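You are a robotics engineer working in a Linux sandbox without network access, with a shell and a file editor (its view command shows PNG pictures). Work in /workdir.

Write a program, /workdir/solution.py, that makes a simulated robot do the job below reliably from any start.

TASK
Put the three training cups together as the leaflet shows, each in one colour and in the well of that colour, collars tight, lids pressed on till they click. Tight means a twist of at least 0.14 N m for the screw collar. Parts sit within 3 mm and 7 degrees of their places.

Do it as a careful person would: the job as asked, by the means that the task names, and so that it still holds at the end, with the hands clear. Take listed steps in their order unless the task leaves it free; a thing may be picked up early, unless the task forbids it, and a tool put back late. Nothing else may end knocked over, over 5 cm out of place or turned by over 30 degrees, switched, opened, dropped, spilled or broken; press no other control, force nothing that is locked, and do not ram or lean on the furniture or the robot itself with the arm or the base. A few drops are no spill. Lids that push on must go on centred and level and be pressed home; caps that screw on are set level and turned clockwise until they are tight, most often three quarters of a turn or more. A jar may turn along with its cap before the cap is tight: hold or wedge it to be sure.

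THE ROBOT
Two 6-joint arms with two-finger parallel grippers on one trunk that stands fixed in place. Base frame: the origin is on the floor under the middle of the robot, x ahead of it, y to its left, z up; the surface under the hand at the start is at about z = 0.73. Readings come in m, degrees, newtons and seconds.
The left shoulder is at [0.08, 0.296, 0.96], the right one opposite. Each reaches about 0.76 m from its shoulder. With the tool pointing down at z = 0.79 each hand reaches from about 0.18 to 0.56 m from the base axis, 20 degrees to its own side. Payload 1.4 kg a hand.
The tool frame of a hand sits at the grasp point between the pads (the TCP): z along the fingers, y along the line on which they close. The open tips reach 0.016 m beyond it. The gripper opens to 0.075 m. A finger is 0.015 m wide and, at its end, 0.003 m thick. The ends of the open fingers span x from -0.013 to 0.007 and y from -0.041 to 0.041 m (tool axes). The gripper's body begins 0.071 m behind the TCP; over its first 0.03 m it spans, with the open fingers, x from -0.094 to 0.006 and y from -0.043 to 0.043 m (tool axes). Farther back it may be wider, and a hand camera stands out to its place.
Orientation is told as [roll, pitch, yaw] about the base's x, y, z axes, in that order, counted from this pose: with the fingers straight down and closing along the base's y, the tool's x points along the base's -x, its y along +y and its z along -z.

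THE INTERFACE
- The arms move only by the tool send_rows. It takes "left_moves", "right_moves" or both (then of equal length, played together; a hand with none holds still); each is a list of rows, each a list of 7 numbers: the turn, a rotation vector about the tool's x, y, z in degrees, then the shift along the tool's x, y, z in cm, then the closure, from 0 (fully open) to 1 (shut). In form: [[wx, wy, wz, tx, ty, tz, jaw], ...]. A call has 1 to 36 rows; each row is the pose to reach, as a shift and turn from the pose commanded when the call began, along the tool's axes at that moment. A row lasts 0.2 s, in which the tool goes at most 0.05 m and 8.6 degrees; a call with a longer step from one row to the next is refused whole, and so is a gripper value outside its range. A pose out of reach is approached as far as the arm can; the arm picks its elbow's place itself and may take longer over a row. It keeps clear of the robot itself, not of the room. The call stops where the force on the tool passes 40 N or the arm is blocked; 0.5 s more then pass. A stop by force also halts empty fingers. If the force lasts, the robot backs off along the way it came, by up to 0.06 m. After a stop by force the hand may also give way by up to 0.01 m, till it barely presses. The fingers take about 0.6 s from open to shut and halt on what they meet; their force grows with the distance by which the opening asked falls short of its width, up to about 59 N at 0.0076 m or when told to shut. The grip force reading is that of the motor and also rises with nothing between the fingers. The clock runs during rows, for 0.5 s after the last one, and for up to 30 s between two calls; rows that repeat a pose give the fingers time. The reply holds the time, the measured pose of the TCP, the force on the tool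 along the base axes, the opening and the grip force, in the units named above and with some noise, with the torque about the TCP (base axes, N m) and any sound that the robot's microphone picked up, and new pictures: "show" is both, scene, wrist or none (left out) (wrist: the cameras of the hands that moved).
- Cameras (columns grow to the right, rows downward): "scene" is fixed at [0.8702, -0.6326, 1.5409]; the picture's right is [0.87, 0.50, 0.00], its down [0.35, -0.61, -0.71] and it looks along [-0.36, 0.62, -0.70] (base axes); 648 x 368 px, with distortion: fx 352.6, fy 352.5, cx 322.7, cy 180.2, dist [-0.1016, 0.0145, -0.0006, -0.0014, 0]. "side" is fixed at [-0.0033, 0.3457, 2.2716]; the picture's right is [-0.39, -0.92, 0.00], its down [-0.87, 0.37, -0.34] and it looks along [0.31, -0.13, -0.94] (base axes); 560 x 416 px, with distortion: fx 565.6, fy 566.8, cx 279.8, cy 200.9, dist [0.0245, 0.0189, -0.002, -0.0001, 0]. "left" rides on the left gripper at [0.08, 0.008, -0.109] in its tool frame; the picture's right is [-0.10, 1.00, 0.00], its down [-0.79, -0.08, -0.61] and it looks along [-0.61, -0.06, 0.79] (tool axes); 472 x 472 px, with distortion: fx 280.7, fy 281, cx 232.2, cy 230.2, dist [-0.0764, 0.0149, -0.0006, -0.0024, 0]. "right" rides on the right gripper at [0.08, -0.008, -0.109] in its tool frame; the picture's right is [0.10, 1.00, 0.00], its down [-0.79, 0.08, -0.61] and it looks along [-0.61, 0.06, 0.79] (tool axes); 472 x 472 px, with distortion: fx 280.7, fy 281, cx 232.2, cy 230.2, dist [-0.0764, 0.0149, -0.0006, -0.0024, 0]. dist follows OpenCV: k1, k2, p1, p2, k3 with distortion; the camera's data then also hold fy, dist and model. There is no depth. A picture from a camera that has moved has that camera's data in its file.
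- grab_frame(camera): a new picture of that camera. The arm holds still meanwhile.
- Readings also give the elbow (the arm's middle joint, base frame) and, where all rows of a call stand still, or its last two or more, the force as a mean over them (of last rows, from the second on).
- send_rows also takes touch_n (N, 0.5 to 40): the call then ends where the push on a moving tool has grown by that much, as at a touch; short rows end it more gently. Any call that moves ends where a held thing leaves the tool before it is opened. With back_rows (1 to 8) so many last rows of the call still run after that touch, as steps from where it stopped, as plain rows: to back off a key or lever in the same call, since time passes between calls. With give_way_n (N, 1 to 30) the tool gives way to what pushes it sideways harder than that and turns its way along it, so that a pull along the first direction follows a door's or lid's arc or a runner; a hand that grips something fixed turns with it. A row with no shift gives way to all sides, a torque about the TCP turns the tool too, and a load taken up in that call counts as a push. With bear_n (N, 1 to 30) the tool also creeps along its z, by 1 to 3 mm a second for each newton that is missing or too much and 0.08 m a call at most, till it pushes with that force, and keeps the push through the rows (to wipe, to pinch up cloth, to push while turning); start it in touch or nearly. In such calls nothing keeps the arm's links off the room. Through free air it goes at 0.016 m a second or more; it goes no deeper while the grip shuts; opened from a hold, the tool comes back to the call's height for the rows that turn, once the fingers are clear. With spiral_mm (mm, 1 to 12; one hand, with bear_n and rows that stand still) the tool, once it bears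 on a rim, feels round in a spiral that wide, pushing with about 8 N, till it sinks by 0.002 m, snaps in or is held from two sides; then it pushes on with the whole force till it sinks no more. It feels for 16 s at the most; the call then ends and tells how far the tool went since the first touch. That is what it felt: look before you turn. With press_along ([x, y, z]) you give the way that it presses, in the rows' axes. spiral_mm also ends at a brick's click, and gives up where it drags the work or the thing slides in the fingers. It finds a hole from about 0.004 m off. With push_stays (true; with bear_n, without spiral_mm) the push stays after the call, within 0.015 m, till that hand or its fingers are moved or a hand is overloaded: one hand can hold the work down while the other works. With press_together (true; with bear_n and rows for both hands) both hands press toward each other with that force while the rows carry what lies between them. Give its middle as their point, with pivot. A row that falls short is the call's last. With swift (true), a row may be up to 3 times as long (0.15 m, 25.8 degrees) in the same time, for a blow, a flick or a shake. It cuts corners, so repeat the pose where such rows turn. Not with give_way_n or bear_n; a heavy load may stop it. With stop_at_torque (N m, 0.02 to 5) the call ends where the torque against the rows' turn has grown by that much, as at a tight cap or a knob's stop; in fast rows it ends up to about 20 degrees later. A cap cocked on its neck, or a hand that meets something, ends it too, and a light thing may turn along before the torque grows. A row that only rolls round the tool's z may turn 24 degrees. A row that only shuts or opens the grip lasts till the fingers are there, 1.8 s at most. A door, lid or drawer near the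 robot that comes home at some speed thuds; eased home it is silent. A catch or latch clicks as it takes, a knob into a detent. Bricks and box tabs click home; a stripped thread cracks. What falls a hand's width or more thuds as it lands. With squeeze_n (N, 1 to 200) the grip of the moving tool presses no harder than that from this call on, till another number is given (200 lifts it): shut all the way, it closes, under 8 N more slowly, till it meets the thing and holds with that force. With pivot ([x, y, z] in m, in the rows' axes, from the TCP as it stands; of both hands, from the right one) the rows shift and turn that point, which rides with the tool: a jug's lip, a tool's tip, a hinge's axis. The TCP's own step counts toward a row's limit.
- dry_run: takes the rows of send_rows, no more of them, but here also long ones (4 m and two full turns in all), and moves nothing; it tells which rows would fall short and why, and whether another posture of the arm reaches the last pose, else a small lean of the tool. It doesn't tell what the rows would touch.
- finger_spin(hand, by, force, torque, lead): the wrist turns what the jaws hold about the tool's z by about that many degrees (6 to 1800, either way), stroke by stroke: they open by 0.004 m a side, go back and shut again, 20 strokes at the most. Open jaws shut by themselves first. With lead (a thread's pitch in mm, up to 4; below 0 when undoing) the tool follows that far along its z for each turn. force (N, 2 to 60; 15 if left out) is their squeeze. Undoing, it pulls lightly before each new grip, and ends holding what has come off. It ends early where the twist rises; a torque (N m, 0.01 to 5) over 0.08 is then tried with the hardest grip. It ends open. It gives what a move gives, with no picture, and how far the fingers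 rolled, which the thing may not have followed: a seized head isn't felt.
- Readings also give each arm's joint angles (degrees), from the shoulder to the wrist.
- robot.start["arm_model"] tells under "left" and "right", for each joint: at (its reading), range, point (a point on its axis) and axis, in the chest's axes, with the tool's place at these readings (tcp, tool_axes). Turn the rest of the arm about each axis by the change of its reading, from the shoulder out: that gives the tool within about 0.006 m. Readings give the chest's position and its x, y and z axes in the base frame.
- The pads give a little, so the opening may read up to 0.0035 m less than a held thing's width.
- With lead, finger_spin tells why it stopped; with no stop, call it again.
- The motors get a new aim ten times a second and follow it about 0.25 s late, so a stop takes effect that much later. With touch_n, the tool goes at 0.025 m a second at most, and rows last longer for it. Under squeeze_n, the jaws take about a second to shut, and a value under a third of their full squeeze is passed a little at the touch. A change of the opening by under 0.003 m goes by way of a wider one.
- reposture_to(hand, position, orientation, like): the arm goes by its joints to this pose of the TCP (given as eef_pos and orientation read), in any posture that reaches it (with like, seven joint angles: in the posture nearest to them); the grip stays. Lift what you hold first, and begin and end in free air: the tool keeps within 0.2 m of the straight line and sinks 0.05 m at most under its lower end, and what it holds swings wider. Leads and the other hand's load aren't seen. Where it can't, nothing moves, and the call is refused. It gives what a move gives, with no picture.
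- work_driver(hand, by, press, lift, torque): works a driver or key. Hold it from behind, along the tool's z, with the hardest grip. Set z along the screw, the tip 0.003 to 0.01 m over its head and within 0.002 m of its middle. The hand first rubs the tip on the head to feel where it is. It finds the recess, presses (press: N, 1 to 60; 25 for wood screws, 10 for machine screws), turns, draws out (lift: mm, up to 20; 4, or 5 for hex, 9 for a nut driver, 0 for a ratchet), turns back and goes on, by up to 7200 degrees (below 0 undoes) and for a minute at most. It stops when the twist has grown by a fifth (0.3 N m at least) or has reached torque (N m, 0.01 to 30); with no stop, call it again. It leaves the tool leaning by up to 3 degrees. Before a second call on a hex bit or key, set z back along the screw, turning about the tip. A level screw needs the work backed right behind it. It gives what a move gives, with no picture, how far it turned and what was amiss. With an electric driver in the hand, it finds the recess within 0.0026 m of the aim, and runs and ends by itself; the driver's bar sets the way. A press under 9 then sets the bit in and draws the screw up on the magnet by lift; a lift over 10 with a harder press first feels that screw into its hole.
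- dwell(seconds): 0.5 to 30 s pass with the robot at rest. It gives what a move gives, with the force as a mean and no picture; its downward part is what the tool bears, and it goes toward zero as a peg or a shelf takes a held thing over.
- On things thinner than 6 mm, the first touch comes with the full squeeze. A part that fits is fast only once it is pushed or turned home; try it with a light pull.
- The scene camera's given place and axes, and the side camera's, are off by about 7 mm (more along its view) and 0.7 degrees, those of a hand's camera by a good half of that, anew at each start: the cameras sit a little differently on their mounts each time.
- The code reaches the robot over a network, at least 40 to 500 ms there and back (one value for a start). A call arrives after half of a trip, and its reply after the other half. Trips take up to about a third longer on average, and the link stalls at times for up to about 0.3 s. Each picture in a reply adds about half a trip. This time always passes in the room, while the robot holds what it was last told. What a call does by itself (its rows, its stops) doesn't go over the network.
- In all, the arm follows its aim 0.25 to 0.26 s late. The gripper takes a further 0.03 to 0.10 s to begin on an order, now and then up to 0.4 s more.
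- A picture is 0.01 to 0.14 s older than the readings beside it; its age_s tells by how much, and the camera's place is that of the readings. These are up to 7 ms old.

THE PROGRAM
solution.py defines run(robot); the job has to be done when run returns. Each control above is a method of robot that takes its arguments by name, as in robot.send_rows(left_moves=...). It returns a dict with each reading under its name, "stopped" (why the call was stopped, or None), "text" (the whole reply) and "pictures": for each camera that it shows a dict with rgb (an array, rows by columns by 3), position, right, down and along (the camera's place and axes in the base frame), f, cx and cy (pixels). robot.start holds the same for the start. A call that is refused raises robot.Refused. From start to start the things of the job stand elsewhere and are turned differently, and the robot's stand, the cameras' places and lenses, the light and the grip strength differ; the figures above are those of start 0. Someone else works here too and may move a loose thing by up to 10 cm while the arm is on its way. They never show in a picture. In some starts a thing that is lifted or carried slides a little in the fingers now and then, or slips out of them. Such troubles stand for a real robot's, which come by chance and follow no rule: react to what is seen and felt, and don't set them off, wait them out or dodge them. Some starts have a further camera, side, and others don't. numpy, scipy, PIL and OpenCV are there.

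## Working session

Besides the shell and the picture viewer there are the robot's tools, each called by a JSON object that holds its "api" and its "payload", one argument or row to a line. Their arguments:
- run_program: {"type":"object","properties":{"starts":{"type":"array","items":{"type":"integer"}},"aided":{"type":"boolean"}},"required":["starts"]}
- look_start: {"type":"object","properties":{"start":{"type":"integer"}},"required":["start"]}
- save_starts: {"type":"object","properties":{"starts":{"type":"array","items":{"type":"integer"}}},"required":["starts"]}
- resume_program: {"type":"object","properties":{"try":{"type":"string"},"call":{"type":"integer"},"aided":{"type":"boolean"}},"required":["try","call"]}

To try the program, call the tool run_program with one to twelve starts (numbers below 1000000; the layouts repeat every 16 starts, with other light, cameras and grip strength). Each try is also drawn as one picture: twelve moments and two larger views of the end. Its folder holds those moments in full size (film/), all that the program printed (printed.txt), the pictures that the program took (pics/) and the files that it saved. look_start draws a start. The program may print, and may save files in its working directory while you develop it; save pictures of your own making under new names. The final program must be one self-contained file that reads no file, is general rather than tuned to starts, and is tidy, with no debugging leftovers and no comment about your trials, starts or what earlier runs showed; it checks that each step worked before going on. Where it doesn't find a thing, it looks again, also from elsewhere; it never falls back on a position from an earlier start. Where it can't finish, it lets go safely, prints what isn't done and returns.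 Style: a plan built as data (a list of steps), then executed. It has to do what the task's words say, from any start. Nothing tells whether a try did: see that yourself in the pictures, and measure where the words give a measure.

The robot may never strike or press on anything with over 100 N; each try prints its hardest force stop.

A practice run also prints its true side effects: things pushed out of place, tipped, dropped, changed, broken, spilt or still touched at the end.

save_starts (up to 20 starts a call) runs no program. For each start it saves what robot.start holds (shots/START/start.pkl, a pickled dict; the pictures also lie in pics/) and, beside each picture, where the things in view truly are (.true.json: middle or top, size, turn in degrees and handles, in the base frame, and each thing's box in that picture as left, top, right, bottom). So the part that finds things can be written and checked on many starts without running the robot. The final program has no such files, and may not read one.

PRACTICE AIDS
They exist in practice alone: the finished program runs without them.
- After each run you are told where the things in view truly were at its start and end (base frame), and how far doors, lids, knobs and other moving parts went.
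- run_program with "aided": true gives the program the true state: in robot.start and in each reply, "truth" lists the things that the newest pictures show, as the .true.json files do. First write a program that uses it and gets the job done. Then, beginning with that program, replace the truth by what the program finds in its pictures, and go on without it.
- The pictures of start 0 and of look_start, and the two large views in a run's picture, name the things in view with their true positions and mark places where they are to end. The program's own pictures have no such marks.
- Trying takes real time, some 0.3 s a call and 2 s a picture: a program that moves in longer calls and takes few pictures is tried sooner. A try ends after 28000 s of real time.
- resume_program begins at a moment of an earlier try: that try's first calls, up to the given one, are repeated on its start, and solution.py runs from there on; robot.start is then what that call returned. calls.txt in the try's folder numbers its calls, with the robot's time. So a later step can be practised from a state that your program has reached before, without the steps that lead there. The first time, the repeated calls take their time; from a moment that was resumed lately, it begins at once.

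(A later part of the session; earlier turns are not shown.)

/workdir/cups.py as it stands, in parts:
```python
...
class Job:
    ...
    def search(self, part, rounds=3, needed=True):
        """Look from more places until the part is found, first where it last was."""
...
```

{"api": "run_program", "payload": {
  "starts": [36,39,40,46,35,32],
  "aided": true
}}

```text
start 36: the program ran to its end; ended at 1026 s after 400 calls; force stops 0; side effects: cups spout1 is still touched; picture: runs/027_start36/film.png
truly, at the start (base frame, m): training cup middle [0.598, 0.347, 0.79], turned -174.0 degrees; handle ring middle [0.6, -0.05, 0.771], turned -90.0 degrees; drinking spout middle [0.588, -0.404, 0.755], turned -9.0 degrees; training cup middle [0.509, 0.408, 0.79], turned -79.0 degrees; handle ring middle [0.59, 0.193, 0.77], turned -70.0 degrees; drinking spout middle [0.591, -0.289, 0.76], turned 77.0 degrees; training cup middle [0.34, 0.232, 0.779], turned 58.0 degrees; handle ring middle [0.677, 0.068, 0.748], turned -108.0 degrees; drinking spout middle [0.66, -0.364, 0.76], turned 160.0 degrees; screw collar middle [0.503, -0.425, 0.742], turned 33.0 degrees; cup lid middle [0.365, -0.213, 0.747], turned 38.0 degrees; screw collar middle [0.53, -0.184, 0.753], turned -88.0 degrees; cup lid middle [0.474, -0.339, 0.758], turned -55.0 degrees; screw collar middle [0.348, -0.034, 0.742], turned 150.0 degrees; cup lid middle [0.653, -0.141, 0.758], turned 41.0 degrees; cup holder middle [0.455, 0.04, 0.754], turned -90.0 degrees
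truly, at the end (base frame, m): training cup middle [0.456, 0.136, 0.797], turned 134.0 degrees; handle ring middle [0.6, -0.05, 0.771], turned -90.0 degrees; drinking spout middle [0.588, -0.406, 0.754], turned -10.0 degrees; training cup middle [0.456, 0.041, 0.797], turned -124.0 degrees; handle ring middle [0.592, 0.187, 0.769], turned -70.0 degrees; drinking spout middle [0.457, 0.04, 0.878], turned 113.0 degrees; training cup middle [0.34, 0.232, 0.779], turned 58.0 degrees; handle ring middle [0.677, 0.068, 0.748], turned -108.0 degrees; drinking spout middle [0.66, -0.364, 0.76], turned 160.0 degrees; screw collar middle [0.503, -0.425, 0.742], turned 33.0 degrees; cup lid middle [0.365, -0.213, 0.747], turned 38.0 degrees; screw collar middle [0.53, -0.184, 0.753], turned -88.0 degrees; cup lid middle [0.474, -0.339, 0.758], turned -55.0 degrees; screw collar middle [0.348, -0.034, 0.742], turned 150.0 degrees; cup lid middle [0.653, -0.141, 0.758], turned 41.0 degrees; cup holder middle [0.455, 0.04, 0.754], turned -90.0 degrees

start 39: the program ran to its end; ended at 280 s after 112 calls; force stops 0; side effects: cups spout1 is still touched; picture: runs/027_start39/film.png
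truly, at the start (base frame, m): training cup middle [0.604, 0.308, 0.79], turned -16.0 degrees; handle ring middle [0.639, -0.108, 0.764], turned -90.0 degrees; drinking spout middle [0.346, -0.299, 0.749], turned -167.0 degrees; training cup middle [0.545, 0.226, 0.79], turned 86.0 degrees; handle ring middle [0.436, 0.287, 0.752], turned 64.0 degrees; drinking spout middle [0.358, -0.224, 0.749], turned -168.0 degrees; training cup middle [0.495, 0.465, 0.79], turned 74.0 degrees; handle ring middle [0.649, 0.071, 0.77], turned -168.0 degrees; drinking spout middle [0.527, -0.153, 0.76], turned -154.0 degrees; screw collar middle [0.355, -0.075, 0.742], turned -104.0 degrees; cup lid middle [0.607, -0.235, 0.758], turned -11.0 degrees; screw collar middle [0.502, -0.232, 0.753], turned -74.0 degrees; cup lid middle [0.696, -0.191, 0.753], turned 96.0 degrees; screw collar middle [0.456, -0.425, 0.742], turned 141.0 degrees; cup lid middle [0.696, -0.293, 0.753], turned 161.0 degrees; cup holder middle [0.455, 0.04, 0.754], turned -90.0 degrees
truly, at the end (base frame, m): training cup middle [0.454, 0.134, 0.797], turned -28.0 degrees; handle ring middle [0.639, -0.108, 0.764], turned -90.0 degrees; drinking spout middle [0.346, -0.299, 0.749], turned -167.0 degrees; training cup middle [0.455, 0.039, 0.797], turned 65.0 degrees; handle ring middle [0.436, 0.287, 0.752], turned 64.0 degrees; drinking spout middle [0.436, 0.023, 0.878], turned -147.0 degrees; training cup middle [0.495, 0.465, 0.79], turned 74.0 degrees; handle ring middle [0.664, 0.074, 0.751], turned -168.0 degrees; drinking spout middle [0.527, -0.153, 0.76], turned -154.0 degrees; screw collar middle [0.355, -0.075, 0.742], turned -104.0 degrees; cup lid middle [0.607, -0.235, 0.758], turned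 -11.0 degrees; screw collar middle [0.502, -0.232, 0.753], turned -74.0 degrees; cup lid middle [0.696, -0.191, 0.753], turned 96.0 degrees; screw collar middle [0.456, -0.425, 0.742], turned 141.0 degrees; cup lid middle [0.696, -0.293, 0.753], turned 161.0 degrees; cup holder middle [0.455, 0.04, 0.754], turned -90.0 degrees

start 40: the program ran to its end; ended at 645 s after 220 calls; force stops 0; side effects: cups spout1 is still touched; picture: runs/027_start40/film.png
truly, at the start (base frame, m): training cup middle [0.328, 0.413, 0.756], turned -99.0 degrees; handle ring middle [0.6, -0.05, 0.771], turned -90.0 degrees; drinking spout middle [0.361, 0.04, 0.749], turned -98.0 degrees; training cup middle [0.509, 0.24, 0.79], turned -102.0 degrees; handle ring middle [0.656, 0.23, 0.77], turned 3.0 degrees; drinking spout middle [0.573, -0.33, 0.76], turned 49.0 degrees; training cup middle [0.556, 0.365, 0.79], turned -136.0 degrees; handle ring middle [0.6, 0.04, 0.771], turned -90.0 degrees; drinking spout middle [0.377, -0.325, 0.754], turned -100.0 degrees; screw collar middle [0.427, -0.412, 0.748], turned 106.0 degrees; cup lid middle [0.588, -0.409, 0.754], turned 84.0 degrees; screw collar middle [0.699, -0.271, 0.748], turned 93.0 degrees; cup lid middle [0.489, -0.155, 0.758], turned 169.0 degrees; screw collar middle [0.669, -0.155, 0.753], turned 126.0 degrees; cup lid middle [0.576, -0.192, 0.758], turned -65.0 degrees; cup holder middle [0.455, 0.04, 0.754], turned -90.0 degrees
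truly, at the end (base frame, m): training cup middle [0.456, 0.134, 0.797], turned 166.0 degrees; handle ring middle [0.6, -0.05, 0.771], turned -90.0 degrees; drinking spout middle [0.361, 0.04, 0.749], turned -98.0 degrees; training cup middle [0.456, 0.041, 0.797], turned -113.0 degrees; handle ring middle [0.672, 0.231, 0.751], turned 3.0 degrees; drinking spout middle [0.457, 0.042, 0.881], turned 96.0 degrees; training cup middle [0.556, 0.365, 0.79], turned -136.0 degrees; handle ring middle [0.6, 0.04, 0.771], turned -90.0 degrees; drinking spout middle [0.376, -0.325, 0.754], turned -100.0 degrees; screw collar middle [0.427, -0.413, 0.748], turned 106.0 degrees; cup lid middle [0.588, -0.409, 0.754], turned 84.0 degrees; screw collar middle [0.699, -0.271, 0.748], turned 93.0 degrees; cup lid middle [0.489, -0.155, 0.758], turned 169.0 degrees; screw collar middle [0.669, -0.155, 0.753], turned 126.0 degrees; cup lid middle [0.576, -0.192, 0.758], turned -65.0 degrees; cup holder middle [0.456, 0.04, 0.754], turned -90.0 degrees

start 46: the program ran to its end; ended at 190 s after 78 calls; force stops 0; side effects: cups spout1 is still touched; picture: runs/027_start46/film.png
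truly, at the start (base frame, m): training cup middle [0.492, 0.347, 0.79], turned -69.0 degrees; handle ring middle [0.701, -0.019, 0.764], turned -39.0 degrees; drinking spout middle [0.509, -0.325, 0.76], turned -2.0 degrees; training cup middle [0.406, 0.264, 0.779], turned -27.0 degrees; handle ring middle [0.642, 0.391, 0.77], turned 98.0 degrees; drinking spout middle [0.452, -0.196, 0.76], turned -99.0 degrees; training cup middle [0.376, 0.425, 0.756], turned 93.0 degrees; handle ring middle [0.723, 0.222, 0.764], turned 18.0 degrees; drinking spout middle [0.724, -0.304, 0.76], turned 138.0 degrees; screw collar middle [0.732, -0.124, 0.751], turned -158.0 degrees; cup lid middle [0.434, -0.363, 0.747], turned 53.0 degrees; screw collar middle [0.415, -0.27, 0.742], turned 122.0 degrees; cup lid middle [0.403, 0.04, 0.747], turned 82.0 degrees; screw collar middle [0.633, -0.14, 0.753], turned -120.0 degrees; cup lid middle [0.614, -0.351, 0.755], turned -85.0 degrees; cup holder middle [0.505, 0.09, 0.754], turned -90.0 degrees
truly, at the end (base frame, m): training cup middle [0.506, 0.185, 0.797], turned -84.0 degrees; handle ring middle [0.701, -0.019, 0.764], turned -39.0 degrees; drinking spout middle [0.509, -0.325, 0.76], turned -2.0 degrees; training cup middle [0.505, 0.091, 0.797], turned -44.0 degrees; handle ring middle [0.642, 0.391, 0.77], turned 98.0 degrees; drinking spout middle [0.507, 0.091, 0.882], turned -78.0 degrees; training cup middle [0.376, 0.425, 0.756], turned 93.0 degrees; handle ring middle [0.723, 0.222, 0.764], turned 18.0 degrees; drinking spout middle [0.724, -0.304, 0.76], turned 138.0 degrees; screw collar middle [0.732, -0.124, 0.751], turned -158.0 degrees; cup lid middle [0.434, -0.363, 0.747], turned 53.0 degrees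; screw collar middle [0.415, -0.27, 0.742], turned 122.0 degrees; cup lid middle [0.403, 0.04, 0.747], turned 82.0 degrees; screw collar middle [0.633, -0.14, 0.753], turned -120.0 degrees; cup lid middle [0.614, -0.351, 0.755], turned -85.0 degrees; cup holder middle [0.505, 0.09, 0.754], turned -90.0 degrees

start 35: the program ran to its end; ended at 1211 s after 421 calls; force stops 0; side effects: cups spout2 is still touched; picture: runs/027_start35/film.png
truly, at the start (base frame, m): training cup middle [0.319, 0.412, 0.756], turned -86.0 degrees; handle ring middle [0.6, -0.1, 0.771], turned -90.0 degrees; drinking spout middle [0.371, -0.313, 0.749], turned 56.0 degrees; training cup middle [0.336, 0.209, 0.756], turned 97.0 degrees; handle ring middle [0.612, 0.164, 0.77], turned -105.0 degrees; drinking spout middle [0.375, -0.105, 0.751], turned -171.0 degrees; training cup middle [0.58, 0.329, 0.79], turned 133.0 degrees; handle ring middle [0.6, -0.01, 0.771], turned -90.0 degrees; drinking spout middle [0.344, -0.227, 0.749], turned -63.0 degrees; screw collar middle [0.52, -0.206, 0.753], turned 57.0 degrees; cup lid middle [0.637, -0.4, 0.758], turned -147.0 degrees; screw collar middle [0.551, -0.382, 0.753], turned 91.0 degrees; cup lid middle [0.523, -0.476, 0.747], turned 43.0 degrees; screw collar middle [0.695, -0.195, 0.749], turned -173.0 degrees; cup lid middle [0.631, -0.305, 0.758], turned -142.0 degrees; cup holder middle [0.455, -0.01, 0.754], turned -90.0 degrees
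truly, at the end (base frame, m): training cup middle [0.455, 0.086, 0.797], turned 159.0 degrees; handle ring middle [0.6, -0.1, 0.771], turned -90.0 degrees; drinking spout middle [0.371, -0.313, 0.749], turned 56.0 degrees; training cup middle [0.456, -0.01, 0.797], turned -76.0 degrees; handle ring middle [0.619, 0.191, 0.756], turned -105.0 degrees; drinking spout middle [0.374, -0.105, 0.751], turned -170.0 degrees; training cup middle [0.58, 0.329, 0.79], turned 133.0 degrees; handle ring middle [0.6, -0.01, 0.771], turned -90.0 degrees; drinking spout middle [0.455, -0.009, 0.879], turned -13.0 degrees; screw collar middle [0.52, -0.206, 0.753], turned 57.0 degrees; cup lid middle [0.637, -0.4, 0.758], turned -147.0 degrees; screw collar middle [0.551, -0.382, 0.753], turned 91.0 degrees; cup lid middle [0.523, -0.476, 0.747], turned 43.0 degrees; screw collar middle [0.696, -0.195, 0.749], turned -173.0 degrees; cup lid middle [0.631, -0.305, 0.758], turned -142.0 degrees; cup holder middle [0.455, -0.01, 0.754], turned -90.0 degrees

start 32: the program ran to its end; ended at 1135 s after 444 calls; force stops 0; side effects: none; picture: runs/027_start32/film.png
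truly, at the start (base frame, m): training cup middle [0.405, 0.454, 0.79], turned -77.0 degrees; handle ring middle [0.656, -0.068, 0.764], turned -144.0 degrees; drinking spout middle [0.367, -0.252, 0.749], turned 122.0 degrees; training cup middle [0.343, 0.296, 0.779], turned 71.0 degrees; handle ring middle [0.578, 0.271, 0.77], turned -17.0 degrees; drinking spout middle [0.346, -0.11, 0.749], turned -109.0 degrees; training cup middle [0.532, 0.405, 0.79], turned 134.0 degrees; handle ring middle [0.342, 0.166, 0.759], turned -153.0 degrees; drinking spout middle [0.379, -0.382, 0.754], turned -5.0 degrees; screw collar middle [0.688, -0.251, 0.75], turned -44.0 degrees; cup lid middle [0.595, -0.383, 0.758], turned 44.0 degrees; screw collar middle [0.685, -0.344, 0.751], turned -126.0 degrees; cup lid middle [0.558, -0.097, 0.758], turned 89.0 degrees; screw collar middle [0.484, -0.358, 0.753], turned 65.0 degrees; cup lid middle [0.515, -0.182, 0.758], turned -132.0 degrees; cup holder middle [0.455, 0.04, 0.754], turned -90.0 degrees
truly, at the end (base frame, m): training cup middle [0.455, 0.135, 0.797], turned -118.0 degrees; handle ring middle [0.66, -0.074, 0.752], turned -173.0 degrees; drinking spout middle [0.456, 0.04, 0.859], turned 140.0 degrees; training cup middle [0.456, 0.041, 0.797], turned 39.0 degrees; handle ring middle [0.606, 0.262, 0.756], turned -17.0 degrees; drinking spout middle [0.346, -0.11, 0.749], turned -109.0 degrees; training cup middle [0.532, 0.405, 0.79], turned 134.0 degrees; handle ring middle [0.342, 0.166, 0.759], turned -153.0 degrees; drinking spout middle [0.377, -0.382, 0.754], turned -4.0 degrees; screw collar middle [0.688, -0.251, 0.75], turned -44.0 degrees; cup lid middle [0.595, -0.383, 0.758], turned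 44.0 degrees; screw collar middle [0.686, -0.344, 0.75], turned -127.0 degrees; cup lid middle [0.558, -0.097, 0.758], turned 89.0 degrees; screw collar middle [0.484, -0.358, 0.753], turned 65.0 degrees; cup lid middle [0.515, -0.182, 0.758], turned -132.0 degrees; cup holder middle [0.455, 0.04, 0.754], turned -90.0 degrees
```

```bash
cd /workdir; for s in 36 39 40 46 35 32; do echo == $s; grep -E "RES|Traceback" runs/027_start$s/out.txt | cut -c1-140; done
```

```text
== 36
57 143s RES squeeze 35 b 40
73 189s RES radpull 0 lean36 d0.490 [-0.4 -1.2 -1.7]  z859.0 T1 sw0.8
86 222s RES pull 0 lean37 d0.483 [-3.6 -3.4 -7.6] servo[-1.0 -0.2 -2.3] z860.0 T1 sw1.0
96 250s RES base 0 lean38 d0.482 [-3.5 -3.2 -6.7] servo[0.4 0.0 -2.5] z861.0 T1 sw0.2
104 273s RES radslant 0 lean38 d0.480 [-0.2 -0.1 -4.8] servo[0.1 -1.3 -1.4] z859.0 T1 sw0.4
123 314s RES level 0 lean43 d0.459 [-0.6 0.8 -1.5]  z859.0 T0 sw0.3
130 332s RES far 0 lean43 d0.460 [-1.4 -0.7 -1.7]  z859.0 T1 sw0.4
139 355s RES level 1 lean44 d0.396 [-1.1 -0.8 -1.8]  z859.0 T0 sw0.5
157 394s RES pull 1 lean36 d0.424 [-0.7 -0.2 -2.2]  z860.0 T0 sw1.7
166 417s RES far 1 lean36 d0.423 [-0.3 0.4 -1.8]  z859.0 T1 sw1.1
173 437s RES radslant 1 lean36 d0.423 [0.4 -0.6 -1.8]  z860.0 T0 sw2.6
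180 456s RES base 1 lean36 d0.425 [-1.0 -1.0 -1.5]  z859.0 T0 sw0.3
188 477s RES radpull 1 lean36 d0.425 [-0.5 0.2 -1.8]  z859.0 T1 sw2.8
197 500s RES base 0 lean37 d0.486 [-1.0 -0.3 -2.1]  z859.0 T0 sw0.2
206 526s RES pull 0 lean37 d0.488 [-3.6 -3.9 -7.5] servo[-0.6 -0.6 -2.4] z859.0 T1 sw0.3
207 529s RES far 0 unreach
216 553s RES level 0 lean37 d0.486 [-3.4 -1.7 -7.0] servo[-0.2 0.1 -2.0] z859.0 T0 sw0.1
226 577s RES radpull 0 lean37 d0.487 [-1.4 -0.6 -2.9]  z861.0 T4 sw2.0
235 600s RES radslant 0 lean40 d0.472 [-0.6 -1.3 -2.7]  z860.0 T0 sw0.2
253 639s RES base 1 lean41 d0.402 [-1.0 -0.1 -1.7]  z860.0 T0 sw0.5
261 660s RES radpull 1 lean42 d0.399 [-0.5 0.1 -1.5]  z860.0 T0 sw2.3
270 682s RES level 1 lean42 d0.399 [-0.7 -0.3 -1.2]  z859.0 T0 sw0.3
277 702s RES far 1 lean42 d0.400 [-0.9 0.1 -1.6]  z859.0 T0 sw0.9
285 723s RES pull 1 lean42 d0.400 [-0.4 -0.7 -1.4]  z859.0 T1 sw0.3
293 744s RES radslant 1 lean42 d0.399 [0.0 0.2 -2.2]  z860.0 T1 sw0.8
311 787s RES pull 0 lean35 d0.490 [-4.4 -4.3 -7.7] servo[0.3 0.4 -2.8] z860.0 T0 sw0.1
319 810s RES base 0 lean35 d0.494 [-2.1 -0.2 -6.9] servo[-2.9 -1.6 -6.7] z865.0 T1 sw0.4
328 835s RES radpull 0 lean34 d0.495 [-4.2 -2.8 -7.8] servo[-0.5 -0.5 -2.0] z859.0 T1 sw0.4
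336 856s RES radslant 0 lean35 d0.493 [-0.6 -1.1 -1.9]  z859.0 T1 sw0.6
337 860s RES far 0 unreach
346 884s RES level 0 lean35 d0.491 [-4.6 -3.1 -7.2] servo[0.1 -0.1 -1.4] z859.0 T0 sw0.1
354 905s RES radpull 1 lean34 d0.430 [-0.5 -0.4 -1.6]  z859.0 T0 sw0.4
361 926s RES radslant 1 lean34 d0.431 [-0.2 -0.1 -1.9]  z859.0 T0 sw0.2
370 948s RES base 1 lean34 d0.434 [-0.8 -0.5 -1.9]  z859.0 T0 sw0.4
378 969s RES pull 1 lean34 d0.433 [-1.0 -0.5 -2.7]  z861.0 T1 sw1.1
388 996s RES level 1 lean34 d0.434 [-4.0 -2.9 -7.4] servo[-4.0 -1.5 -7.1] z865.0 T1 sw0.2
399 1023s RES far 1 lean33 d0.435 [-1.1 -0.5 -1.6]  z859.0 T0 sw0.3
== 39
58 137s RES squeeze 15 b 30
67 161s RES pull 0 noplace
67 161s RES radslant 0 noplace
67 161s RES far 0 noplace
67 161s RES radpull 0 noplace
67 161s RES base 0 noplace
67 161s RES level 0 noplace
75 182s RES radslant 1 lean22 d0.484 [-0.9 -0.5 -2.5]  z859.0 T0 sw0.1
76 185s RES far 1 unreach
83 204s RES base 1 lean23 d0.487 [-2.0 -0.6 -7.4] servo[-2.7 -2.5 -7.6] z865.0 T2 sw0.6
92 228s RES pull 1 lean21 d0.494 [-2.0 -2.4 -7.3] servo[-3.0 -3.2 -7.8] z865.0 T1 sw0.4
102 253s RES level 1 lean21 d0.495 [-2.4 -1.1 -7.5] servo[-3.0 -2.4 -7.5] z865.0 T3 sw1.0
111 277s RES radpull 1 lean19 d0.502 [-2.7 -3.2 -7.7] servo[-2.0 -0.9 -7.0] z865.0 T8 sw7.1
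112 280s RES radpull 0 noplace
112 280s RES level 0 noplace
112 280s RES base 0 noplace
112 280s RES pull 0 noplace
112 280s RES radslant 0 noplace
112 280s RES far 0 noplace
112 280s RES radpull 1 noplace
112 280s RES base 1 noplace
112 280s RES far 1 noplace
112 280s RES pull 1 noplace
112 280s RES level 1 noplace
112 280s RES radslant 1 noplace
112 280s RES far 0 noplace
112 280s RES radslant 0 noplace
112 280s RES pull 0 noplace
112 280s RES radpull 0 noplace
112 280s RES level 0 noplace
112 280s RES base 0 noplace
112 280s RES radpull 1 noplace
112 280s RES radslant 1 noplace
112 280s RES level 1 noplace
112 280s RES base 1 noplace
112 280s RES pull 1 noplace
112 280s RES far 1 noplace
== 40
88 251s RES squeeze 35 b 30
96 277s RES level 0 noplace
96 277s RES far 0 noplace
96 277s RES radslant 0 noplace
96 277s RES base 0 noplace
96 277s RES pull 0 noplace
96 277s RES radpull 0 noplace
96 277s RES far 1 unreach
104 303s RES radslant 1 lean25 d0.476 [0.3 -0.3 -1.1]  z859.0 T0 sw0.0
113 328s RES base 1 lean24 d0.479 [-0.6 -0.1 -2.2]  z859.0 T0 sw0.0
122 352s RES level 1 lean24 d0.481 [-0.3 0.1 -1.7]  z859.0 T0 sw0.1
130 375s RES radpull 1 lean24 d0.483 [-0.0 -0.3 -2.7]  z860.0 T2 sw0.8
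139 402s RES pull 1 lean26 d0.478 [-3.7 -1.6 -7.9] servo[-2.5 -2.1 -8.2] z865.0 T0 sw0.7
140 406s RES radpull 0 noplace
140 406s RES level 0 noplace
140 406s RES pull 0 noplace
140 406s RES base 0 noplace
140 406s RES radslant 0 noplace
140 406s RES far 0 noplace
146 424s RES radslant 1 lean25 d0.478 [-0.0 0.2 -1.9]  z860.0 T1 sw0.2
147 428s RES far 1 unreach
154 447s RES radpull 1 lean25 d0.478 [-0.8 -0.3 -1.8]  z859.0 T1 sw0.2
163 474s RES level 1 lean25 d0.477 [0.8 -1.0 -2.3]  z859.0 T0 sw0.1
172 503s RES pull 1 lean24 d0.480 [-3.8 -1.4 -7.6] servo[-1.3 -0.5 -2.4] z859.0 T1 sw0.7
179 524s RES base 1 lean25 d0.476 [-0.6 -0.2 -2.4]  z859.0 T1 sw0.2
180 528s RES radslant 0 noplace
180 528s RES pull 0 noplace
180 528s RES radpull 0 noplace
180 528s RES far 0 noplace
180 528s RES base 0 noplace
180 528s RES level 0 noplace
187 547s RES radpull 1 lean25 d0.476 [-0.8 -0.4 -1.9]  z859.0 T1 sw1.2
196 572s RES level 1 lean26 d0.473 [-0.7 -0.5 -1.7]  z859.0 T0 sw0.1
197 576s RES far 1 unreach
205 599s RES pull 1 lean26 d0.473 [-3.8 -1.7 -7.5] servo[-0.8 0.1 -2.2] z859.0 T1 sw0.1
212 620s RES base 1 lean26 d0.473 [-0.6 0.3 -2.0]  z859.0 T1 sw0.1
219 641s RES radslant 1 lean26 d0.473 [-0.5 -0.3 -1.6]  z859.0 T1 sw0.1
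== 46
59 136s RES squeeze 15 b 40
68 160s RES radslant 0 noplace
68 160s RES level 0 noplace
68 160s RES base 0 noplace
68 160s RES pull 0 noplace
68 160s RES far 0 noplace
68 160s RES radpull 0 noplace
68 160s RES far 1 unreach
77 186s RES level 1 lean37 d0.486 [-3.3 -0.9 -7.4] servo[-3.9 -2.6 -7.2] z865.0 T8 sw3.2
78 190s RES pull 1 noplace
78 190s RES radpull 1 noplace
78 190s RES radslant 1 noplace
78 190s RES base 1 noplace
78 190s RES level 0 noplace
78 190s RES radpull 0 noplace
78 190s RES pull 0 noplace
78 190s RES base 0 noplace
78 190s RES radslant 0 noplace
78 190s RES far 0 noplace
78 190s RES level 1 noplace
78 190s RES radpull 1 noplace
78 190s RES pull 1 noplace
78 190s RES base 1 noplace
78 190s RES radslant 1 noplace
78 190s RES far 1 noplace
78 190s RES radslant 0 noplace
78 190s RES far 0 noplace
78 190s RES level 0 noplace
78 190s RES base 0 noplace
78 190s RES pull 0 noplace
78 190s RES radpull 0 noplace
78 190s RES base 1 noplace
78 190s RES pull 1 noplace
78 190s RES far 1 noplace
78 190s RES radslant 1 noplace
78 190s RES radpull 1 noplace
78 190s RES level 1 noplace
== 35
90 258s RES squeeze 35 b 40
108 312s RES level 0 lean37 d0.449 [-2.5 -1.7 -6.9] servo[-1.9 -2.5 -7.5] z865.0 T1 sw0.0
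117 339s RES radslant 0 lean36 d0.448 [-1.4 -1.8 -1.7]  z859.0 T0 sw0.4
125 365s RES base 0 lean37 d0.447 [-2.2 -1.0 -7.1] servo[-1.7 -2.9 -7.0] z865.0 T1 sw0.1
135 393s RES pull 0 lean37 d0.445 [-1.1 -0.5 -2.0]  z859.0 T0 sw0.1
143 419s RES far 0 lean36 d0.447 [-6.1 -2.1 -7.2] servo[0.1 -0.5 -1.9] z859.0 T0 sw0.2
151 442s RES radpull 0 lean37 d0.445 [-0.7 -0.7 -1.6]  z859.0 T0 sw0.3
158 464s RES far 1 lean37 d0.386 [-1.8 -0.7 -1.3]  z859.0 T0 sw0.1
166 487s RES radslant 1 lean37 d0.384 [-0.5 -0.4 -1.2]  z859.0 T1 sw0.2
177 517s RES base 1 lean37 d0.385 [0.2 0.1 -1.5]  z859.0 T0 sw3.8
196 562s RES radpull 1 lean36 d0.389 [-0.8 -1.1 -1.2]  z859.0 T0 sw3.2
215 611s RES level 1 lean38 d0.369 [-5.1 -4.3 -6.5] servo[0.4 -0.2 -1.6] z859.0 T1 sw0.1
223 634s RES pull 1 lean39 d0.369 [-0.9 -0.5 -2.2]  z859.0 T0 sw0.1
231 658s RES pull 0 lean39 d0.425 [-0.1 -0.1 -2.4]  z860.0 T0 sw0.2
238 679s RES base 0 lean39 d0.426 [-1.0 -0.3 -1.7]  z859.0 T0 sw0.4
246 702s RES radpull 0 lean39 d0.425 [-0.3 -1.4 -1.3]  z859.0 T1 sw0.4
253 724s RES radslant 0 lean40 d0.420 [-0.2 -0.4 -2.0]  z860.0 T0 sw0.4
264 753s RES level 0 lean40 d0.420 [-0.7 -0.1 -1.8]  z859.0 T0 sw0.2
271 774s RES far 0 lean41 d0.418 [-0.9 -0.2 -2.5]  z859.0 T0 sw0.3
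279 798s RES pull 1 lean40 d0.361 [-0.4 -0.6 -1.5]  z859.0 T0 sw0.0
288 823s RES level 1 lean40 d0.361 [0.1 -0.8 -1.8]  z860.0 T0 sw0.2
295 844s RES far 1 lean40 d0.361 [-0.7 0.3 -1.6]  z859.0 T0 sw0.2
303 867s RES radslant 1 lean40 d0.362 [-1.9 -0.0 -1.6]  z859.0 T0 sw0.1
311 891s RES radpull 1 lean40 d0.362 [-0.2 0.1 -1.6]  z859.0 T0 sw0.1
322 921s RES base 1 lean40 d0.362 [-0.1 0.8 -1.8]  z859.0 T0 sw0.0
332 950s RES radpull 0 lean41 d0.417 [-0.4 -0.4 -2.1]  z859.0 T0 sw0.6
341 975s RES radslant 0 lean41 d0.418 [-0.0 -0.3 -2.6]  z860.0 T0 sw0.5
351 1006s RES level 0 lean41 d0.419 [-3.6 -3.5 -7.0] servo[0.3 -0.2 -2.7] z860.0 T0 sw0.2
358 1026s RES far 0 lean40 d0.420 [-0.8 -0.6 -2.3]  z859.0 T0 sw0.2
365 1047s RES base 0 lean40 d0.420 [0.4 0.2 -2.4]  z860.0 T0 sw0.1
373 1070s RES pull 0 lean40 d0.420 [-0.7 -0.7 -1.9]  z859.0 T0 sw0.2
381 1094s RES radpull 1 lean41 d0.362 [-0.1 -0.7 -2.0]  z860.0 T0 sw0.3
389 1117s RES pull 1 lean40 d0.362 [-0.4 -0.9 -1.5]  z859.0 T0 sw0.1
397 1140s RES radslant 1 lean40 d0.362 [-0.8 -0.7 -1.4]  z859.0 T0 sw0.5
404 1161s RES far 1 lean41 d0.362 [-1.0 -0.1 -1.5]  z859.0 T1 sw0.5
411 1182s RES base 1 lean41 d0.362 [-0.9 0.3 -1.7]  z859.0 T1 sw0.4
420 1207s RES level 1 lean41 d0.358 [0.3 -0.5 -1.1]  z859.0 T0 sw0.4
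== 32
65 167s RES squeeze 15 b 40
84 222s RES level 0 lean38 d0.471 [-2.0 -3.3 -6.9] servo[-1.9 -1.3 -7.6] z865.0 T3 sw1.6
95 252s RES pull 0 lean35 d0.479 [-2.5 -0.2 -7.0] servo[-0.4 0.3 -3.4] z861.0 T1 sw0.1
96 255s RES far 0 unreach
105 280s RES radslant 0 lean36 d0.478 [-1.0 -1.1 -5.1] servo[-0.7 -1.0 -5.0] z863.0 T1 sw0.6
117 311s RES base 0 lean37 d0.473 [-3.5 -3.3 -7.7] servo[-1.1 -1.2 -3.4] z861.0 T1 sw0.8
125 332s RES radpull 0 lean38 d0.469 [-1.6 -1.7 -2.3]  z860.0 T2 sw1.8
135 358s RES radpull 1 lean40 d0.393 [0.5 0.1 -2.2]  z860.0 T1 sw0.4
155 403s RES pull 1 lean36 d0.414 [-2.5 -0.3 -2.0]  z859.0 T1 sw0.8
164 426s RES level 1 lean37 d0.409 [-1.1 -0.1 -1.9]  z859.0 T0 sw1.1
173 448s RES base 1 lean37 d0.407 [-1.3 -0.7 -2.0]  z859.0 T1 sw0.5
181 469s RES radslant 1 lean38 d0.402 [-0.0 -0.5 -2.3]  z859.0 T1 sw0.2
188 488s RES far 1 lean39 d0.400 [-2.1 -2.6 -2.7]  z860.0 T2 sw1.3
198 516s RES base 0 lean42 d0.450 [-3.3 -4.4 -6.9] servo[-0.5 -0.6 -1.5] z859.0 T1 sw0.4
208 544s RES far 0 lean42 d0.448 [-2.3 -1.2 -7.0] servo[-1.0 -1.7 -1.7] z859.0 T0 sw0.3
230 593s RES radslant 0 lean36 d0.471 [-0.6 -0.5 -2.2]  z860.0 T2 sw1.0
238 614s RES radpull 0 lean38 d0.466 [-2.9 -2.9 -2.4]  z860.0 T3 sw1.6
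248 642s RES level 0 lean40 d0.452 [-4.4 -3.3 -6.8] servo[-0.1 -0.1 -1.5] z859.0 T0 sw0.2
257 668s RES pull 0 lean40 d0.455 [-3.2 -3.6 -6.8] servo[0.0 -1.0 -2.4] z859.0 T0 sw0.3
265 689s RES radslant 1 lean40 d0.392 [-0.9 -0.8 -1.5]  z859.0 T0 sw0.2
276 716s RES level 1 lean40 d0.390 [-0.6 -0.5 -1.2]  z859.0 T0 sw0.0
285 738s RES far 1 lean40 d0.390 [-0.5 0.2 -1.1]  z859.0 T0 sw0.5
294 761s RES base 1 lean40 d0.388 [-0.7 -0.2 -1.3]  z859.0 T0 sw0.2
304 786s RES radpull 1 lean40 d0.389 [0.9 -1.4 -2.5]  z860.0 T0 sw0.3
314 810s RES pull 1 lean40 d0.387 [0.8 -0.0 -1.9]  z860.0 T0 sw0.2
326 843s RES far 0 lean40 d0.455 [-3.8 -3.4 -6.9] servo[-1.4 -0.1 -3.4] z861.0 T0 sw0.7
336 871s RES level 0 lean41 d0.456 [-1.8 -2.4 -6.7] servo[-1.8 -5.9 -7.3] z865.0 T2 sw0.7
346 895s RES pull 0 lean38 d0.459 [-0.5 0.6 -2.2]  z860.0 T2 sw1.5
358 926s RES base 0 lean40 d0.451 [-1.4 -2.6 -7.3] servo[-0.5 0.2 -5.5] z863.0 T1 sw0.3
367 950s RES radslant 0 lean40 d0.452 [-0.4 1.1 -2.9]  z860.0 T0 sw0.4
375 970s RES radpull 0 lean40 d0.453 [-0.8 -1.3 -2.7]  z860.0 T3 sw1.7
385 996s RES radpull 1 lean43 d0.377 [-0.1 -0.1 -1.7]  z859.0 T0 sw0.1
406 1042s RES pull 1 lean34 d0.419 [-1.3 -0.4 -2.2]  z859.0 T1 sw0.3
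415 1064s RES level 1 lean35 d0.416 [-0.2 0.1 -1.9]  z859.0 T0 sw0.2
422 1083s RES base 1 lean34 d0.417 [-0.3 0.4 -1.9]  z859.0 T1 sw0.3
430 1104s RES radslant 1 lean34 d0.419 [0.1 0.2 -1.9]  z859.0 T1 sw0.7
441 1131s RES far 1 lean34 d0.418 [-0.1 -0.1 -1.5]  z859.0 T1 sw0.7
```

```bash
cd /workdir; cat runs/027_start*/out.txt | grep RES | grep lean | python3 -c "
import sys,re,collections
d=collections.defaultdict(list)
for l in sys.stdin:
    t=l.split();name=t[3];D=float(t[6][1:])
    e=[float(x) for x in re.search(r'\[(.*?)\]',l).group(1).split()]
    z=float(re.search(r' z(\d+\.\d)',l).group(1))
    d[name].append((D,e[2]<-4.5,z>862))
for n,v in d.items():
    far=[x for x in v if x[0]>.445]
    print(n,len(v),'stuck',sum(x[1] for x in v),'after servo',sum(x[2] for x in v),'| far',len(far),sum(x[1] for x in far),sum(x[2] for x in far))
"; cat src/p5_plan.py
```

```text
level 23 stuck 11 after servo 6 | far 12 8 5
pull 22 stuck 9 after servo 2 | far 10 9 2
radslant 22 stuck 2 after servo 1 | far 11 2 1
base 22 stuck 7 after servo 4 | far 11 7 4
radpull 22 stuck 2 after servo 1 | far 10 2 1
far 15 stuck 3 after servo 0 | far 4 3 0

# ---------------------------------------------------------------- planning

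FULL_OPENING = 75 * MM
MAX_STRETCH, FULL_STRETCH, MAX_LEAN = 0.509, 0.513, 78 * DEG
BASE_FRONT, BASE_TOP = 0.175, 0.89
STANDOFF, LIFT, LET_GO, ROUTE_ROOM = 0.05, 0.02, 0.012, 0.027
LIGHT_PRESS, FIRM_PRESS = 11, 28

# Ways to put a part down between two grasps: tilt, number of directions, cost.
RESTS = {
    "cup": ((0, 1, 4), (90, 8, 5)),
    "ring": ((65, 12, 4), (0, 7, 4.5)),
    "spout": ((0, 1, 4), (20, 6, 5.5)),
    "collar": ((0, 1, 4), (20, 6, 5.5), (90, 8, 12)),
    "lid": ((0, 1, 4), (20, 6, 5.5), (90, 8, 12)),
}

# Where a part may be pinched: a point on a cylinder's axis, that axis, the directions round it,
# the cylinder's width, how far beyond the TCP the pads meet it, the spare opening, and a cost.
Pinch = namedtuple("Pinch", "centre axis headings width pad spare cost")
PINCHES = {
    "cup": [Pinch((0, 0, 64), UP, [0], 52, 4, 23, 0)],
    "ring": [Pinch((0, 0, 2), UP, range(0, 180, 15), 56, 6, 19, 0),
             Pinch((0, 50.3, -21.5), UP, range(0, 360, 15), 8, 8, 16, 1.5),
             Pinch((0, 47.6, -35.5), (0, 0.25, 0.97), range(0, 360, 15), 8, 8, 16, 1.5),
             Pinch((25, 0, 2), (0, 1, 0), [0, 180], 4, 6, 20, 1.5)],
    "spout": [Pinch((0, 0, 33), UP, [0], 15.5, 9, 26, 0)],
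    "collar": [Pinch((0, 0, 13), UP, [0], 52.5, 9, 22, 0), Pinch((0, 0, 15.5), UP, [0], 52.5, 9, 14, 0.6)],
    "lid": [Pinch((0, 0, 16), UP, [0], 50, 9, 25, 0), Pinch((0, 0, 21), UP, [0], 50, 9, 16, 0.5)],
}
Grasp = namedtuple("Grasp", "pose swivel width opening cost blind")
Transfer = namedtuple("Transfer", "side grasp rest cost")


def finger_points(opening, spacing, margin=0.0):
    """Points on the inner and outer faces of both fingers, in the tool's frame."""
    rows, z = [], 16 * MM + margin
    while z > -0.055:
        back = np.interp(z, FINGER[[6, 5, 4], 2], FINGER[[6, 5, 4], 0]) - margin
        thickness = np.interp(z, FINGER[:3, 2], FINGER[:3, 1])
        step = spacing * (1 if z > -0.01 else 2.5)
        for x in np.linspace(back, 6 * MM + margin, int((6 * MM - back) / step) + 2):
            rows += [(x, sign * (opening / 2 + y), z) for sign in (1, -1) for y in (0, thickness)]
        z -= step
    return np.array(rows)


@functools.cache
def hand_points(opening):
    """Points on the fingers, the gripper's body, its camera and the wrist."""
    finger_root = box_points((-0.097, opening / 2, -0.08), (0.006, opening / 2 + 0.024, -0.06), 0.025)
    return np.concatenate([finger_points(opening, 6 * MM), finger_root, finger_root * (1, -1, 1),
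                           box_points((-0.094, -0.045, -0.101), (0.006, 0.045, -0.066), 0.025),
                           box_points((0.069, -0.02, -0.12), (0.091, 0.02, -0.098), 0.02),
                           along(np.array([0.01, 0, -0.11]), np.array([0.07, 0, -0.11]), 0.015),
                           *(0.035 * circle(8) + (-0.044, 0, z) for z in (-0.13, -0.17, -0.2))])


def pinch_pose(seat, heading, pitch, pad):
    return seat @ frame(hand_axes(heading, pitch)) @ shift(1.5 * MM, 0, -pad)


def at_pads(turns):
    """The turns of the tool, taken about the point where the pads meet a part."""
    return shift(z=8 * MM) @ turns @ shift(z=-8 * MM)


@functools.cache
def symmetries(kind):
    """Turns that leave a part as it was."""
    return np.array([spin(angle * DEG) for angle in range(0, 360, 180 if kind == "ring" else 15)])


@functools.cache
def grasps(kind):
    """All ways to hold a kind of part, as one Grasp of arrays."""
    rows = []
    for pinch in PINCHES[kind]:
        seat = frame(turn((-math.atan2(pinch.axis[1], pinch.axis[2]), 0, 0)), np.array(pinch.centre) * MM)
        width, opening = pinch.width * MM, (pinch.width + pinch.spare) * MM
        fingers = np.concatenate([finger_points(gap, 3 * MM, MM) for gap in (width + 4 * MM, opening)])
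        for pitch in range(-175, 181, 5):
            for heading in pinch.headings:
                pose = pinch_pose(seat, heading * DEG, pitch * DEG, pinch.pad * MM)
                inside_out = pose[0, 2] > -0.2 if pinch.centre[0] else abs(pitch) > 135
                if kind == "ring" and (inside_out or SHAPES[kind].contains(*carry(pose, fingers).T).any()):
                    continue
                hidden_by_fingers = width < 0.01 and abs(inverse(pose)[1, 3]) < 0.03
                rows.append((pose, pinch.axis @ pose[:3, :3], width, opening,
                             pinch.cost + min(((pitch - 20) / 40) ** 2, 2), hidden_by_fingers))
    return Grasp(*map(np.array, zip(*rows)))


def wrist_is_clear(poses, q):
    """Whether the wrist's motors keep off the things on the table and off the robot's own base."""
    x, _, z = np.moveaxis(poses[..., :3, 3] - poses[..., :3, :3] @ POINTING_DOWN @ WRIST_TO_TCP, -1, 0)
    pitch = q[..., 1:4].sum(-1) - math.pi
    ahead = x + WRIST_LINK * np.sin(pitch) * np.cos(q[..., 0]) - BASE_FRONT
    above = z + WRIST_LINK * np.cos(pitch) - BASE_TOP
    off_base = np.hypot(np.maximum(ahead, 0), np.maximum(above, 0)) > 0.06
    return off_base & (z > 0.86) & (z - 0.08 * np.sin(pitch) > 0.85)


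def posture_cost(side, poses):
    """How awkward the tool poses are for the arm; infinite out of its range."""
    q, stretch = joints(side, poses)
    room = np.minimum(q - JOINT_RANGE[:, 0], JOINT_RANGE[:, 1] - q).min(-1)
    lean = np.arccos(np.clip(-poses[..., 2, 2], -1, 1))
    strains = [np.maximum(stretch - 0.47, 0) / 0.035, (q[..., 4] - math.pi / 2) / 1.2, q[..., 5] / 2.2,
               np.maximum(1 - room / (20 * DEG), 0), np.maximum(lean - 50 * DEG, 0) / (15 * DEG)]
    allowed = (stretch < MAX_STRETCH) & (room > 6 * DEG) & (lean < MAX_LEAN) & wrist_is_clear(poses, q)
    return np.where(allowed, np.square(strains).sum(0), np.inf)


class Planner:
    """Collision checks and choices of grasps, places and routes for the world as it stands."""
    FAR = 0.03

    def __init__(self, world, *ignored, foreseen=()):
        self.world = world
        solids = [(part.kind, part.pose) for part in world.loose() if part not in ignored]
        solids += [("peg", pose) for pose in world.pegs()] + list(foreseen)
        clouds = [carry(pose, SHAPES[kind].cloud) for kind, pose in solids]
        self.tree = cKDTree(np.concatenate([np.zeros((1, 3)), *clouds]), balanced_tree=False, compact_nodes=False)
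        self.boxes = [((-2, -2, 0), (2, 2, TABLE_Z)), ((-0.3, -0.47, 0), (BASE_FRONT, 0.47, BASE_TOP))]
        if world.board is not None:
            x, y = world.board[:2, 3]
            self.boxes += [((*BOARD_LOW + (x, y), 0), (*BOARD_HIGH + (x, y), BOARD_Z)),
                           ((x + 0.285, y - 0.25, 0), (2, y + 0.7, 0.81)),
                           ((0, y + 0.475, 0), (x + 0.11, 2, 0.80))]

    def gaps(self, points):
        """Distance of each point from the furniture, and from the parts."""
        fixed = np.full(points.shape[:-1], self.FAR)
        for low, high in self.boxes:
            near = points[..., 2] < high[2] + self.FAR
            outside = np.maximum(np.maximum(low - points[near], points[near] - high), 0)
            fixed[near] = np.minimum(fixed[near], np.linalg.norm(outside, axis=-1))
        return fixed, np.minimum(self.tree.query(points, distance_upper_bound=self.FAR)[0], self.FAR)

    def clearance(self, poses, points):
        return np.minimum(*self.gaps(carry(poses, points))).min(-1)

    def posture(self, side, poses):
        return posture_cost(side, self.world.nominal(side, poses))

    def hold_cost(self, side, poses, opening, rise):
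        """Cost of having the hand at each pose, coming along its fingers and leaving `rise` upward."""
        backed, lifted = poses @ shift(z=-STANDOFF), shift(z=rise) @ poses
        cost = self.posture(side, poses) + 0.2 * (self.posture(side, backed) + self.posture(side, lifted))
        points = hand_points(round(opening, 3))
        tips = np.where(points[:, 2] > 0, 6 * MM, 0)
        for stops, stride in ((poses, 23), (poses, 1), (poses @ shift(z=-STANDOFF / 2), 3), (backed, 3)):
            live = np.isfinite(cost)
            fixed, loose = self.gaps(carry(stops[live], points[::stride]))
            room = np.minimum(fixed + tips[::stride], loose + tips[::stride] / 2).min(-1)
            blocked = (np.minimum(fixed, loose).min(-1) < 1.5 * MM) | (room < 5 * MM)
            cost[live] += np.where(blocked, np.inf, (stride == 1) * 4 * np.maximum(1 - room / 0.016, 0) ** 2)
        return cost

    def grasp_costs(self, kind, pose, rise, wanted=True, letting_go=False):
        """Costs of the wanted grasps of a part at the pose, by arm, grasp and symmetry."""
        options = grasps(kind)
        openings = options.width + LET_GO if letting_go else options.opening
        costs = np.full((len(SIDES), len(openings), len(symmetries(kind))), np.inf)
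        for opening in np.unique(openings):
            some = (openings == opening) & wanted
            poses = pose @ symmetries(kind) @ options.pose[some, None]
            for table, side in zip(costs, SIDES):
                table[some] = self.hold_cost(side, poses, opening, rise) + options.cost[some, None] / 2
        return costs

    def free_spots(self, kind):
        """Level places with room for a part, the handiest first."""
        spots, radius = [], min(SHAPES[kind].radius, 0.06)
        for x in np.arange(0.27, 0.6, 0.02):
            for y in np.arange(-0.45, 0.46, 0.03):
                ground = self.world.ground(np.array([x, y, 0]), radius + 5 * MM)
                if ground and self.world.in_work_area(np.array([x, y, 0])):
                    room = min(self.tree.query((x, y, ground + 0.015))[0] - radius, 0.06)
                    if room > 0.02:
                        spots.append((abs(x - 0.36) / 0.15 + abs(y) / 0.5 - room / 0.03, np.array([x, y, ground])))
        chosen = []
        for _, spot in sorted(spots, key=lambda entry: entry[0]):
            if len(chosen) < 4 and all(np.linalg.norm(spot - other) > 0.11 for other in chosen):
                chosen.append(spot)
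        return chosen

    def rests(self, part, spot, ways=None, extra=0):
        """(pose, cost) of the ways to put a part down at a spot; a way that it was put before costs more."""
        return [(resting(part.kind, tilt * DEG, 2 * math.pi * i / count, spot[2], *spot[:2]),
                 cost + extra + 5 * part.rest_tilts.count(tilt))
                for tilt, count, cost in ways or RESTS[part.kind] for i in range(count)]

    def can_take(self, kind, pose):
        return np.isfinite(self.grasp_costs(kind, pose, LIFT).min())

    def transfer(self, part, goals, rise, direct=True):
        """The first move of the cheapest way to one of the (pose, cost) goals, by way of rests if need be."""
        kind = part.kind
        taking = self.grasp_costs(kind, part.pose, LIFT)
        start = taking.min(2)
        usable = np.isfinite(start).any(0)
        if not usable.any():
            return None

        def tables(wanted):
            return [(pose, cost, self.grasp_costs(kind, pose, rise, wanted, True).min(2) + 7 * grasps(kind).blind)
                    for pose, cost in goals]

        def totals(places):
            costs = np.array([start + table + cost for _, cost, table in places])
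            costs[:len(goals)] += 0 if direct else np.inf
            return costs

        places = tables(usable)
        if not direct or totals(places).min() > 6:
            ends, rests = tables(True), []
            useful = usable | np.isfinite([table for _, _, table in ends]).any((0, 1))
            spots = self.free_spots(kind)
            for wanted, spot in [(useful, spot) for spot in spots] + [(True, spot) for spot in spots[:2]]:
                rests += [(pose, cost, self.grasp_costs(kind, pose, LIFT, wanted).min(2))
                          for pose, cost in self.rests(part, spot)]
                for _ in range(3):
                    onward = np.min([table + cost for _, cost, table in places[len(ends):] + ends], 0)
                    places = ends + [(pose, cost + (table + onward).min(), table) for pose, cost, table in rests]
                if totals(places).min() < (13 if wanted is useful else np.inf):
                    break
        costs = totals(places)
        if not np.isfinite(costs.min()):
            return None
        place, arm, key = np.unravel_index(costs.argmin(), costs.shape)
        grasp = Grasp(*(column[key] for column in grasps(kind)))
        grasp = grasp._replace(pose=symmetries(kind)[taking[arm, key].argmin()] @ grasp.pose)
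        return Transfer(list(SIDES)[arm], grasp, places[place][0] if place >= len(goals) else None, costs.min())

    def slanted(self, part, count=50000):
        """For a part in a tight or far place: a pinch that is askew on it, to which it turns as the fingers close."""
        options, turns, chance = grasps(part.kind), symmetries(part.kind), np.random.default_rng(0)
        for slant in (12, 12, 25, 25, *[35] * 8):
            keys = chance.integers(len(options.cost), size=count)
            round_axis, across, askew = chance.uniform(-DEG, DEG, (3, count, 1))
            swivels, twists = options.swivel[keys], np.tile(np.eye(4), (count, 1, 1))
            twists[:, :3, :3] = Rotation.from_rotvec(8 * round_axis * swivels + 3 * across * (0, 1, 0)
                                                     + slant * askew * cross(swivels, (0, 1, 0))).as_matrix()
            poses = turns[chance.integers(len(turns), size=count)] @ options.pose[keys] @ at_pads(twists)
            costs = np.zeros((len(SIDES), count))
            for opening in np.unique(options.opening):
                some = options.opening[keys] == opening
                costs[:, some] = [self.hold_cost(side, part.pose @ poses[some], opening, LIFT) for side in SIDES]
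            costs += slant * np.abs(askew.T) / (15 * DEG)
            for i in np.argsort(costs.min(0))[:np.isfinite(costs).any(0).sum()]:
                grasp = Grasp(*(column[keys[i]] for column in options))
                grasp = grasp._replace(pose=poses[i], swivel=swivels[i] @ twists[i, :3, :3])
                if not part.shape.contains(*carry(poses[i], finger_points(grasp.opening, 3 * MM, MM)).T).any():
                    return Transfer(list(SIDES)[costs[:, i].argmin()], grasp, None, costs[:, i].min())
        raise Trouble(f"there is no way to take the {part} from where it lies")

    def placing(self, places, opening, rise):
        """Of the (pose, cost) places for the held part, the handiest one as it now sits in the fingers."""
        world = self.world
        poses = np.array([pose @ symmetries(world.held.kind) for pose, _ in places])
        costs = self.hold_cost(world.hold.side, poses @ inverse(world.grip), opening, rise)
        costs += np.array([cost for _, cost in places])[:, None]
        return poses[np.unravel_index(costs.argmin(), costs.shape)] if np.isfinite(costs.min()) else None

    def stroke(self, seat, length):
        """Arm, pitch, first and last heading of the best clockwise stroke of at most `length` round an upright part."""
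        headings, options = np.arange(150, -151, -10) * DEG, []
        for side in SIDES:
            for pitch in np.arange(5, 46, 5) * DEG:
                poses = np.array([pinch_pose(seat, heading, pitch, 9 * MM) for heading in headings])
                costs = self.hold_cost(side, poses, FULL_OPENING, 0)
                costs += 0.5 * self.posture(side, np.array([pressing(side, pose, FIRM_PRESS) for pose in poses]))
                for steps in range(min(length, 50) // 10, length // 10 + 1):
                    worst = np.lib.stride_tricks.sliding_window_view(costs, steps + 1).max(1)
                    first = worst.argmin()
                    options.append((worst[first] - 0.3 * steps + ((pitch - 15 * DEG) / (20 * DEG)) ** 2,
                                    side, pitch, headings[first], headings[first + steps]))
        cost, *best = min(options)
        if not np.isfinite(cost):
            raise Trouble("neither hand can work on this cup")
        return best

    def vantage(self, side, point, distance, swing):
        """A tool pose that shows the point in the clear part of the hand's picture, or None."""
        bearing = math.atan2(*(point - shoulder(side))[1::-1]) + swing
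        for away in distance + np.arange(0, 0.1, 0.03):
            for pitch in np.arange(10, 56, 5) * DEG:
                pose = frame(hand_axes(bearing, pitch), point) @ shift(0.31 * away - 0.08, 0, 0.109 - 0.95 * away)
                if self.posture(side, pose) < 1.5 and self.clearance(pose, hand_points(FULL_OPENING)) > 0.025:
                    return pose
        return None

    def route(self, side, start, goal, points):
        """Closely spaced commands from one to another, as low as keeps the tool's `points` clear."""
        def clearance(commands):
            return self.clearance(np.array([self.world.true_pose(side, pose) for pose in commands]), points)

        ends, best = np.minimum(clearance([start, goal]) - 2 * MM, ROUTE_ROOM), None
        for level in [0, *np.arange(max(start[2, 3], goal[2, 3]) + 0.01, 1.1, 0.025)]:
            up, down = raised(side, start, level), raised(side, goal, level)
            path = np.array([start, *straight(start, up), *joint_path(side, up, down), *straight(down, goal)])
            path[1:-1] = [within_reach(side, pose) for pose in path[1:-1]]
            need = np.min([end + 0.15 * np.linalg.norm(path[:, :3, 3] - pose[:3, 3], axis=1)
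                           for end, pose in zip(ends, (start, goal))], 0)
            spare = (clearance(path) - np.minimum(need, ROUTE_ROOM)).min()
            if best is None or spare > best[0] + MM:
                best = spare, path
            if spare >= 0:
                break
        return best[1]


def straight(start, goal):
    step = offset(goal, start)
    count = math.ceil(max(np.linalg.norm(step[:3]) / 0.012, np.linalg.norm(step[3:]) / (3 * DEG), 1))
    return [nudge(start, step * (i + 1) / count) for i in range(count)]


def joint_path(side, start, goal):
    first, last = joints(side, start)[0], joints(side, goal)[0]
    count = math.ceil(max(np.linalg.norm(last - first) / (2.5 * DEG), 1))
    return [chain(side, first + (last - first) * (i + 1) / count)[0] for i in range(count)]


def pressing(side, pose, force):
    """The command that makes the soft joints press down with the force while the tool stays at the pose."""
    return chain(side, joints(side, pose)[0] - force * jacobian(side, pose)[0][2] / JOINT_STIFFNESS)[0]


def within_reach(side, pose):
    """The pose drawn in toward the shoulder and turned as far as the arm's length and joints ask."""
    inward = unit((shoulder(side) - pose[:3, 3]) * (1, 1, 0))
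    for _ in range(200):
        q, stretch = joints(side, pose)
        if stretch < FULL_STRETCH:
            break
        pose = shift(*MM * inward) @ pose
    allowed = np.clip(q, JOINT_RANGE[:, 0] + 3 * DEG, JOINT_RANGE[:, 1] - 3 * DEG)
    return pose if (allowed == q).all() else chain(side, allowed)[0]


def raised(side, pose, level):
    return within_reach(side, shift(z=max(level - pose[2, 3], 0)) @ pose)
```

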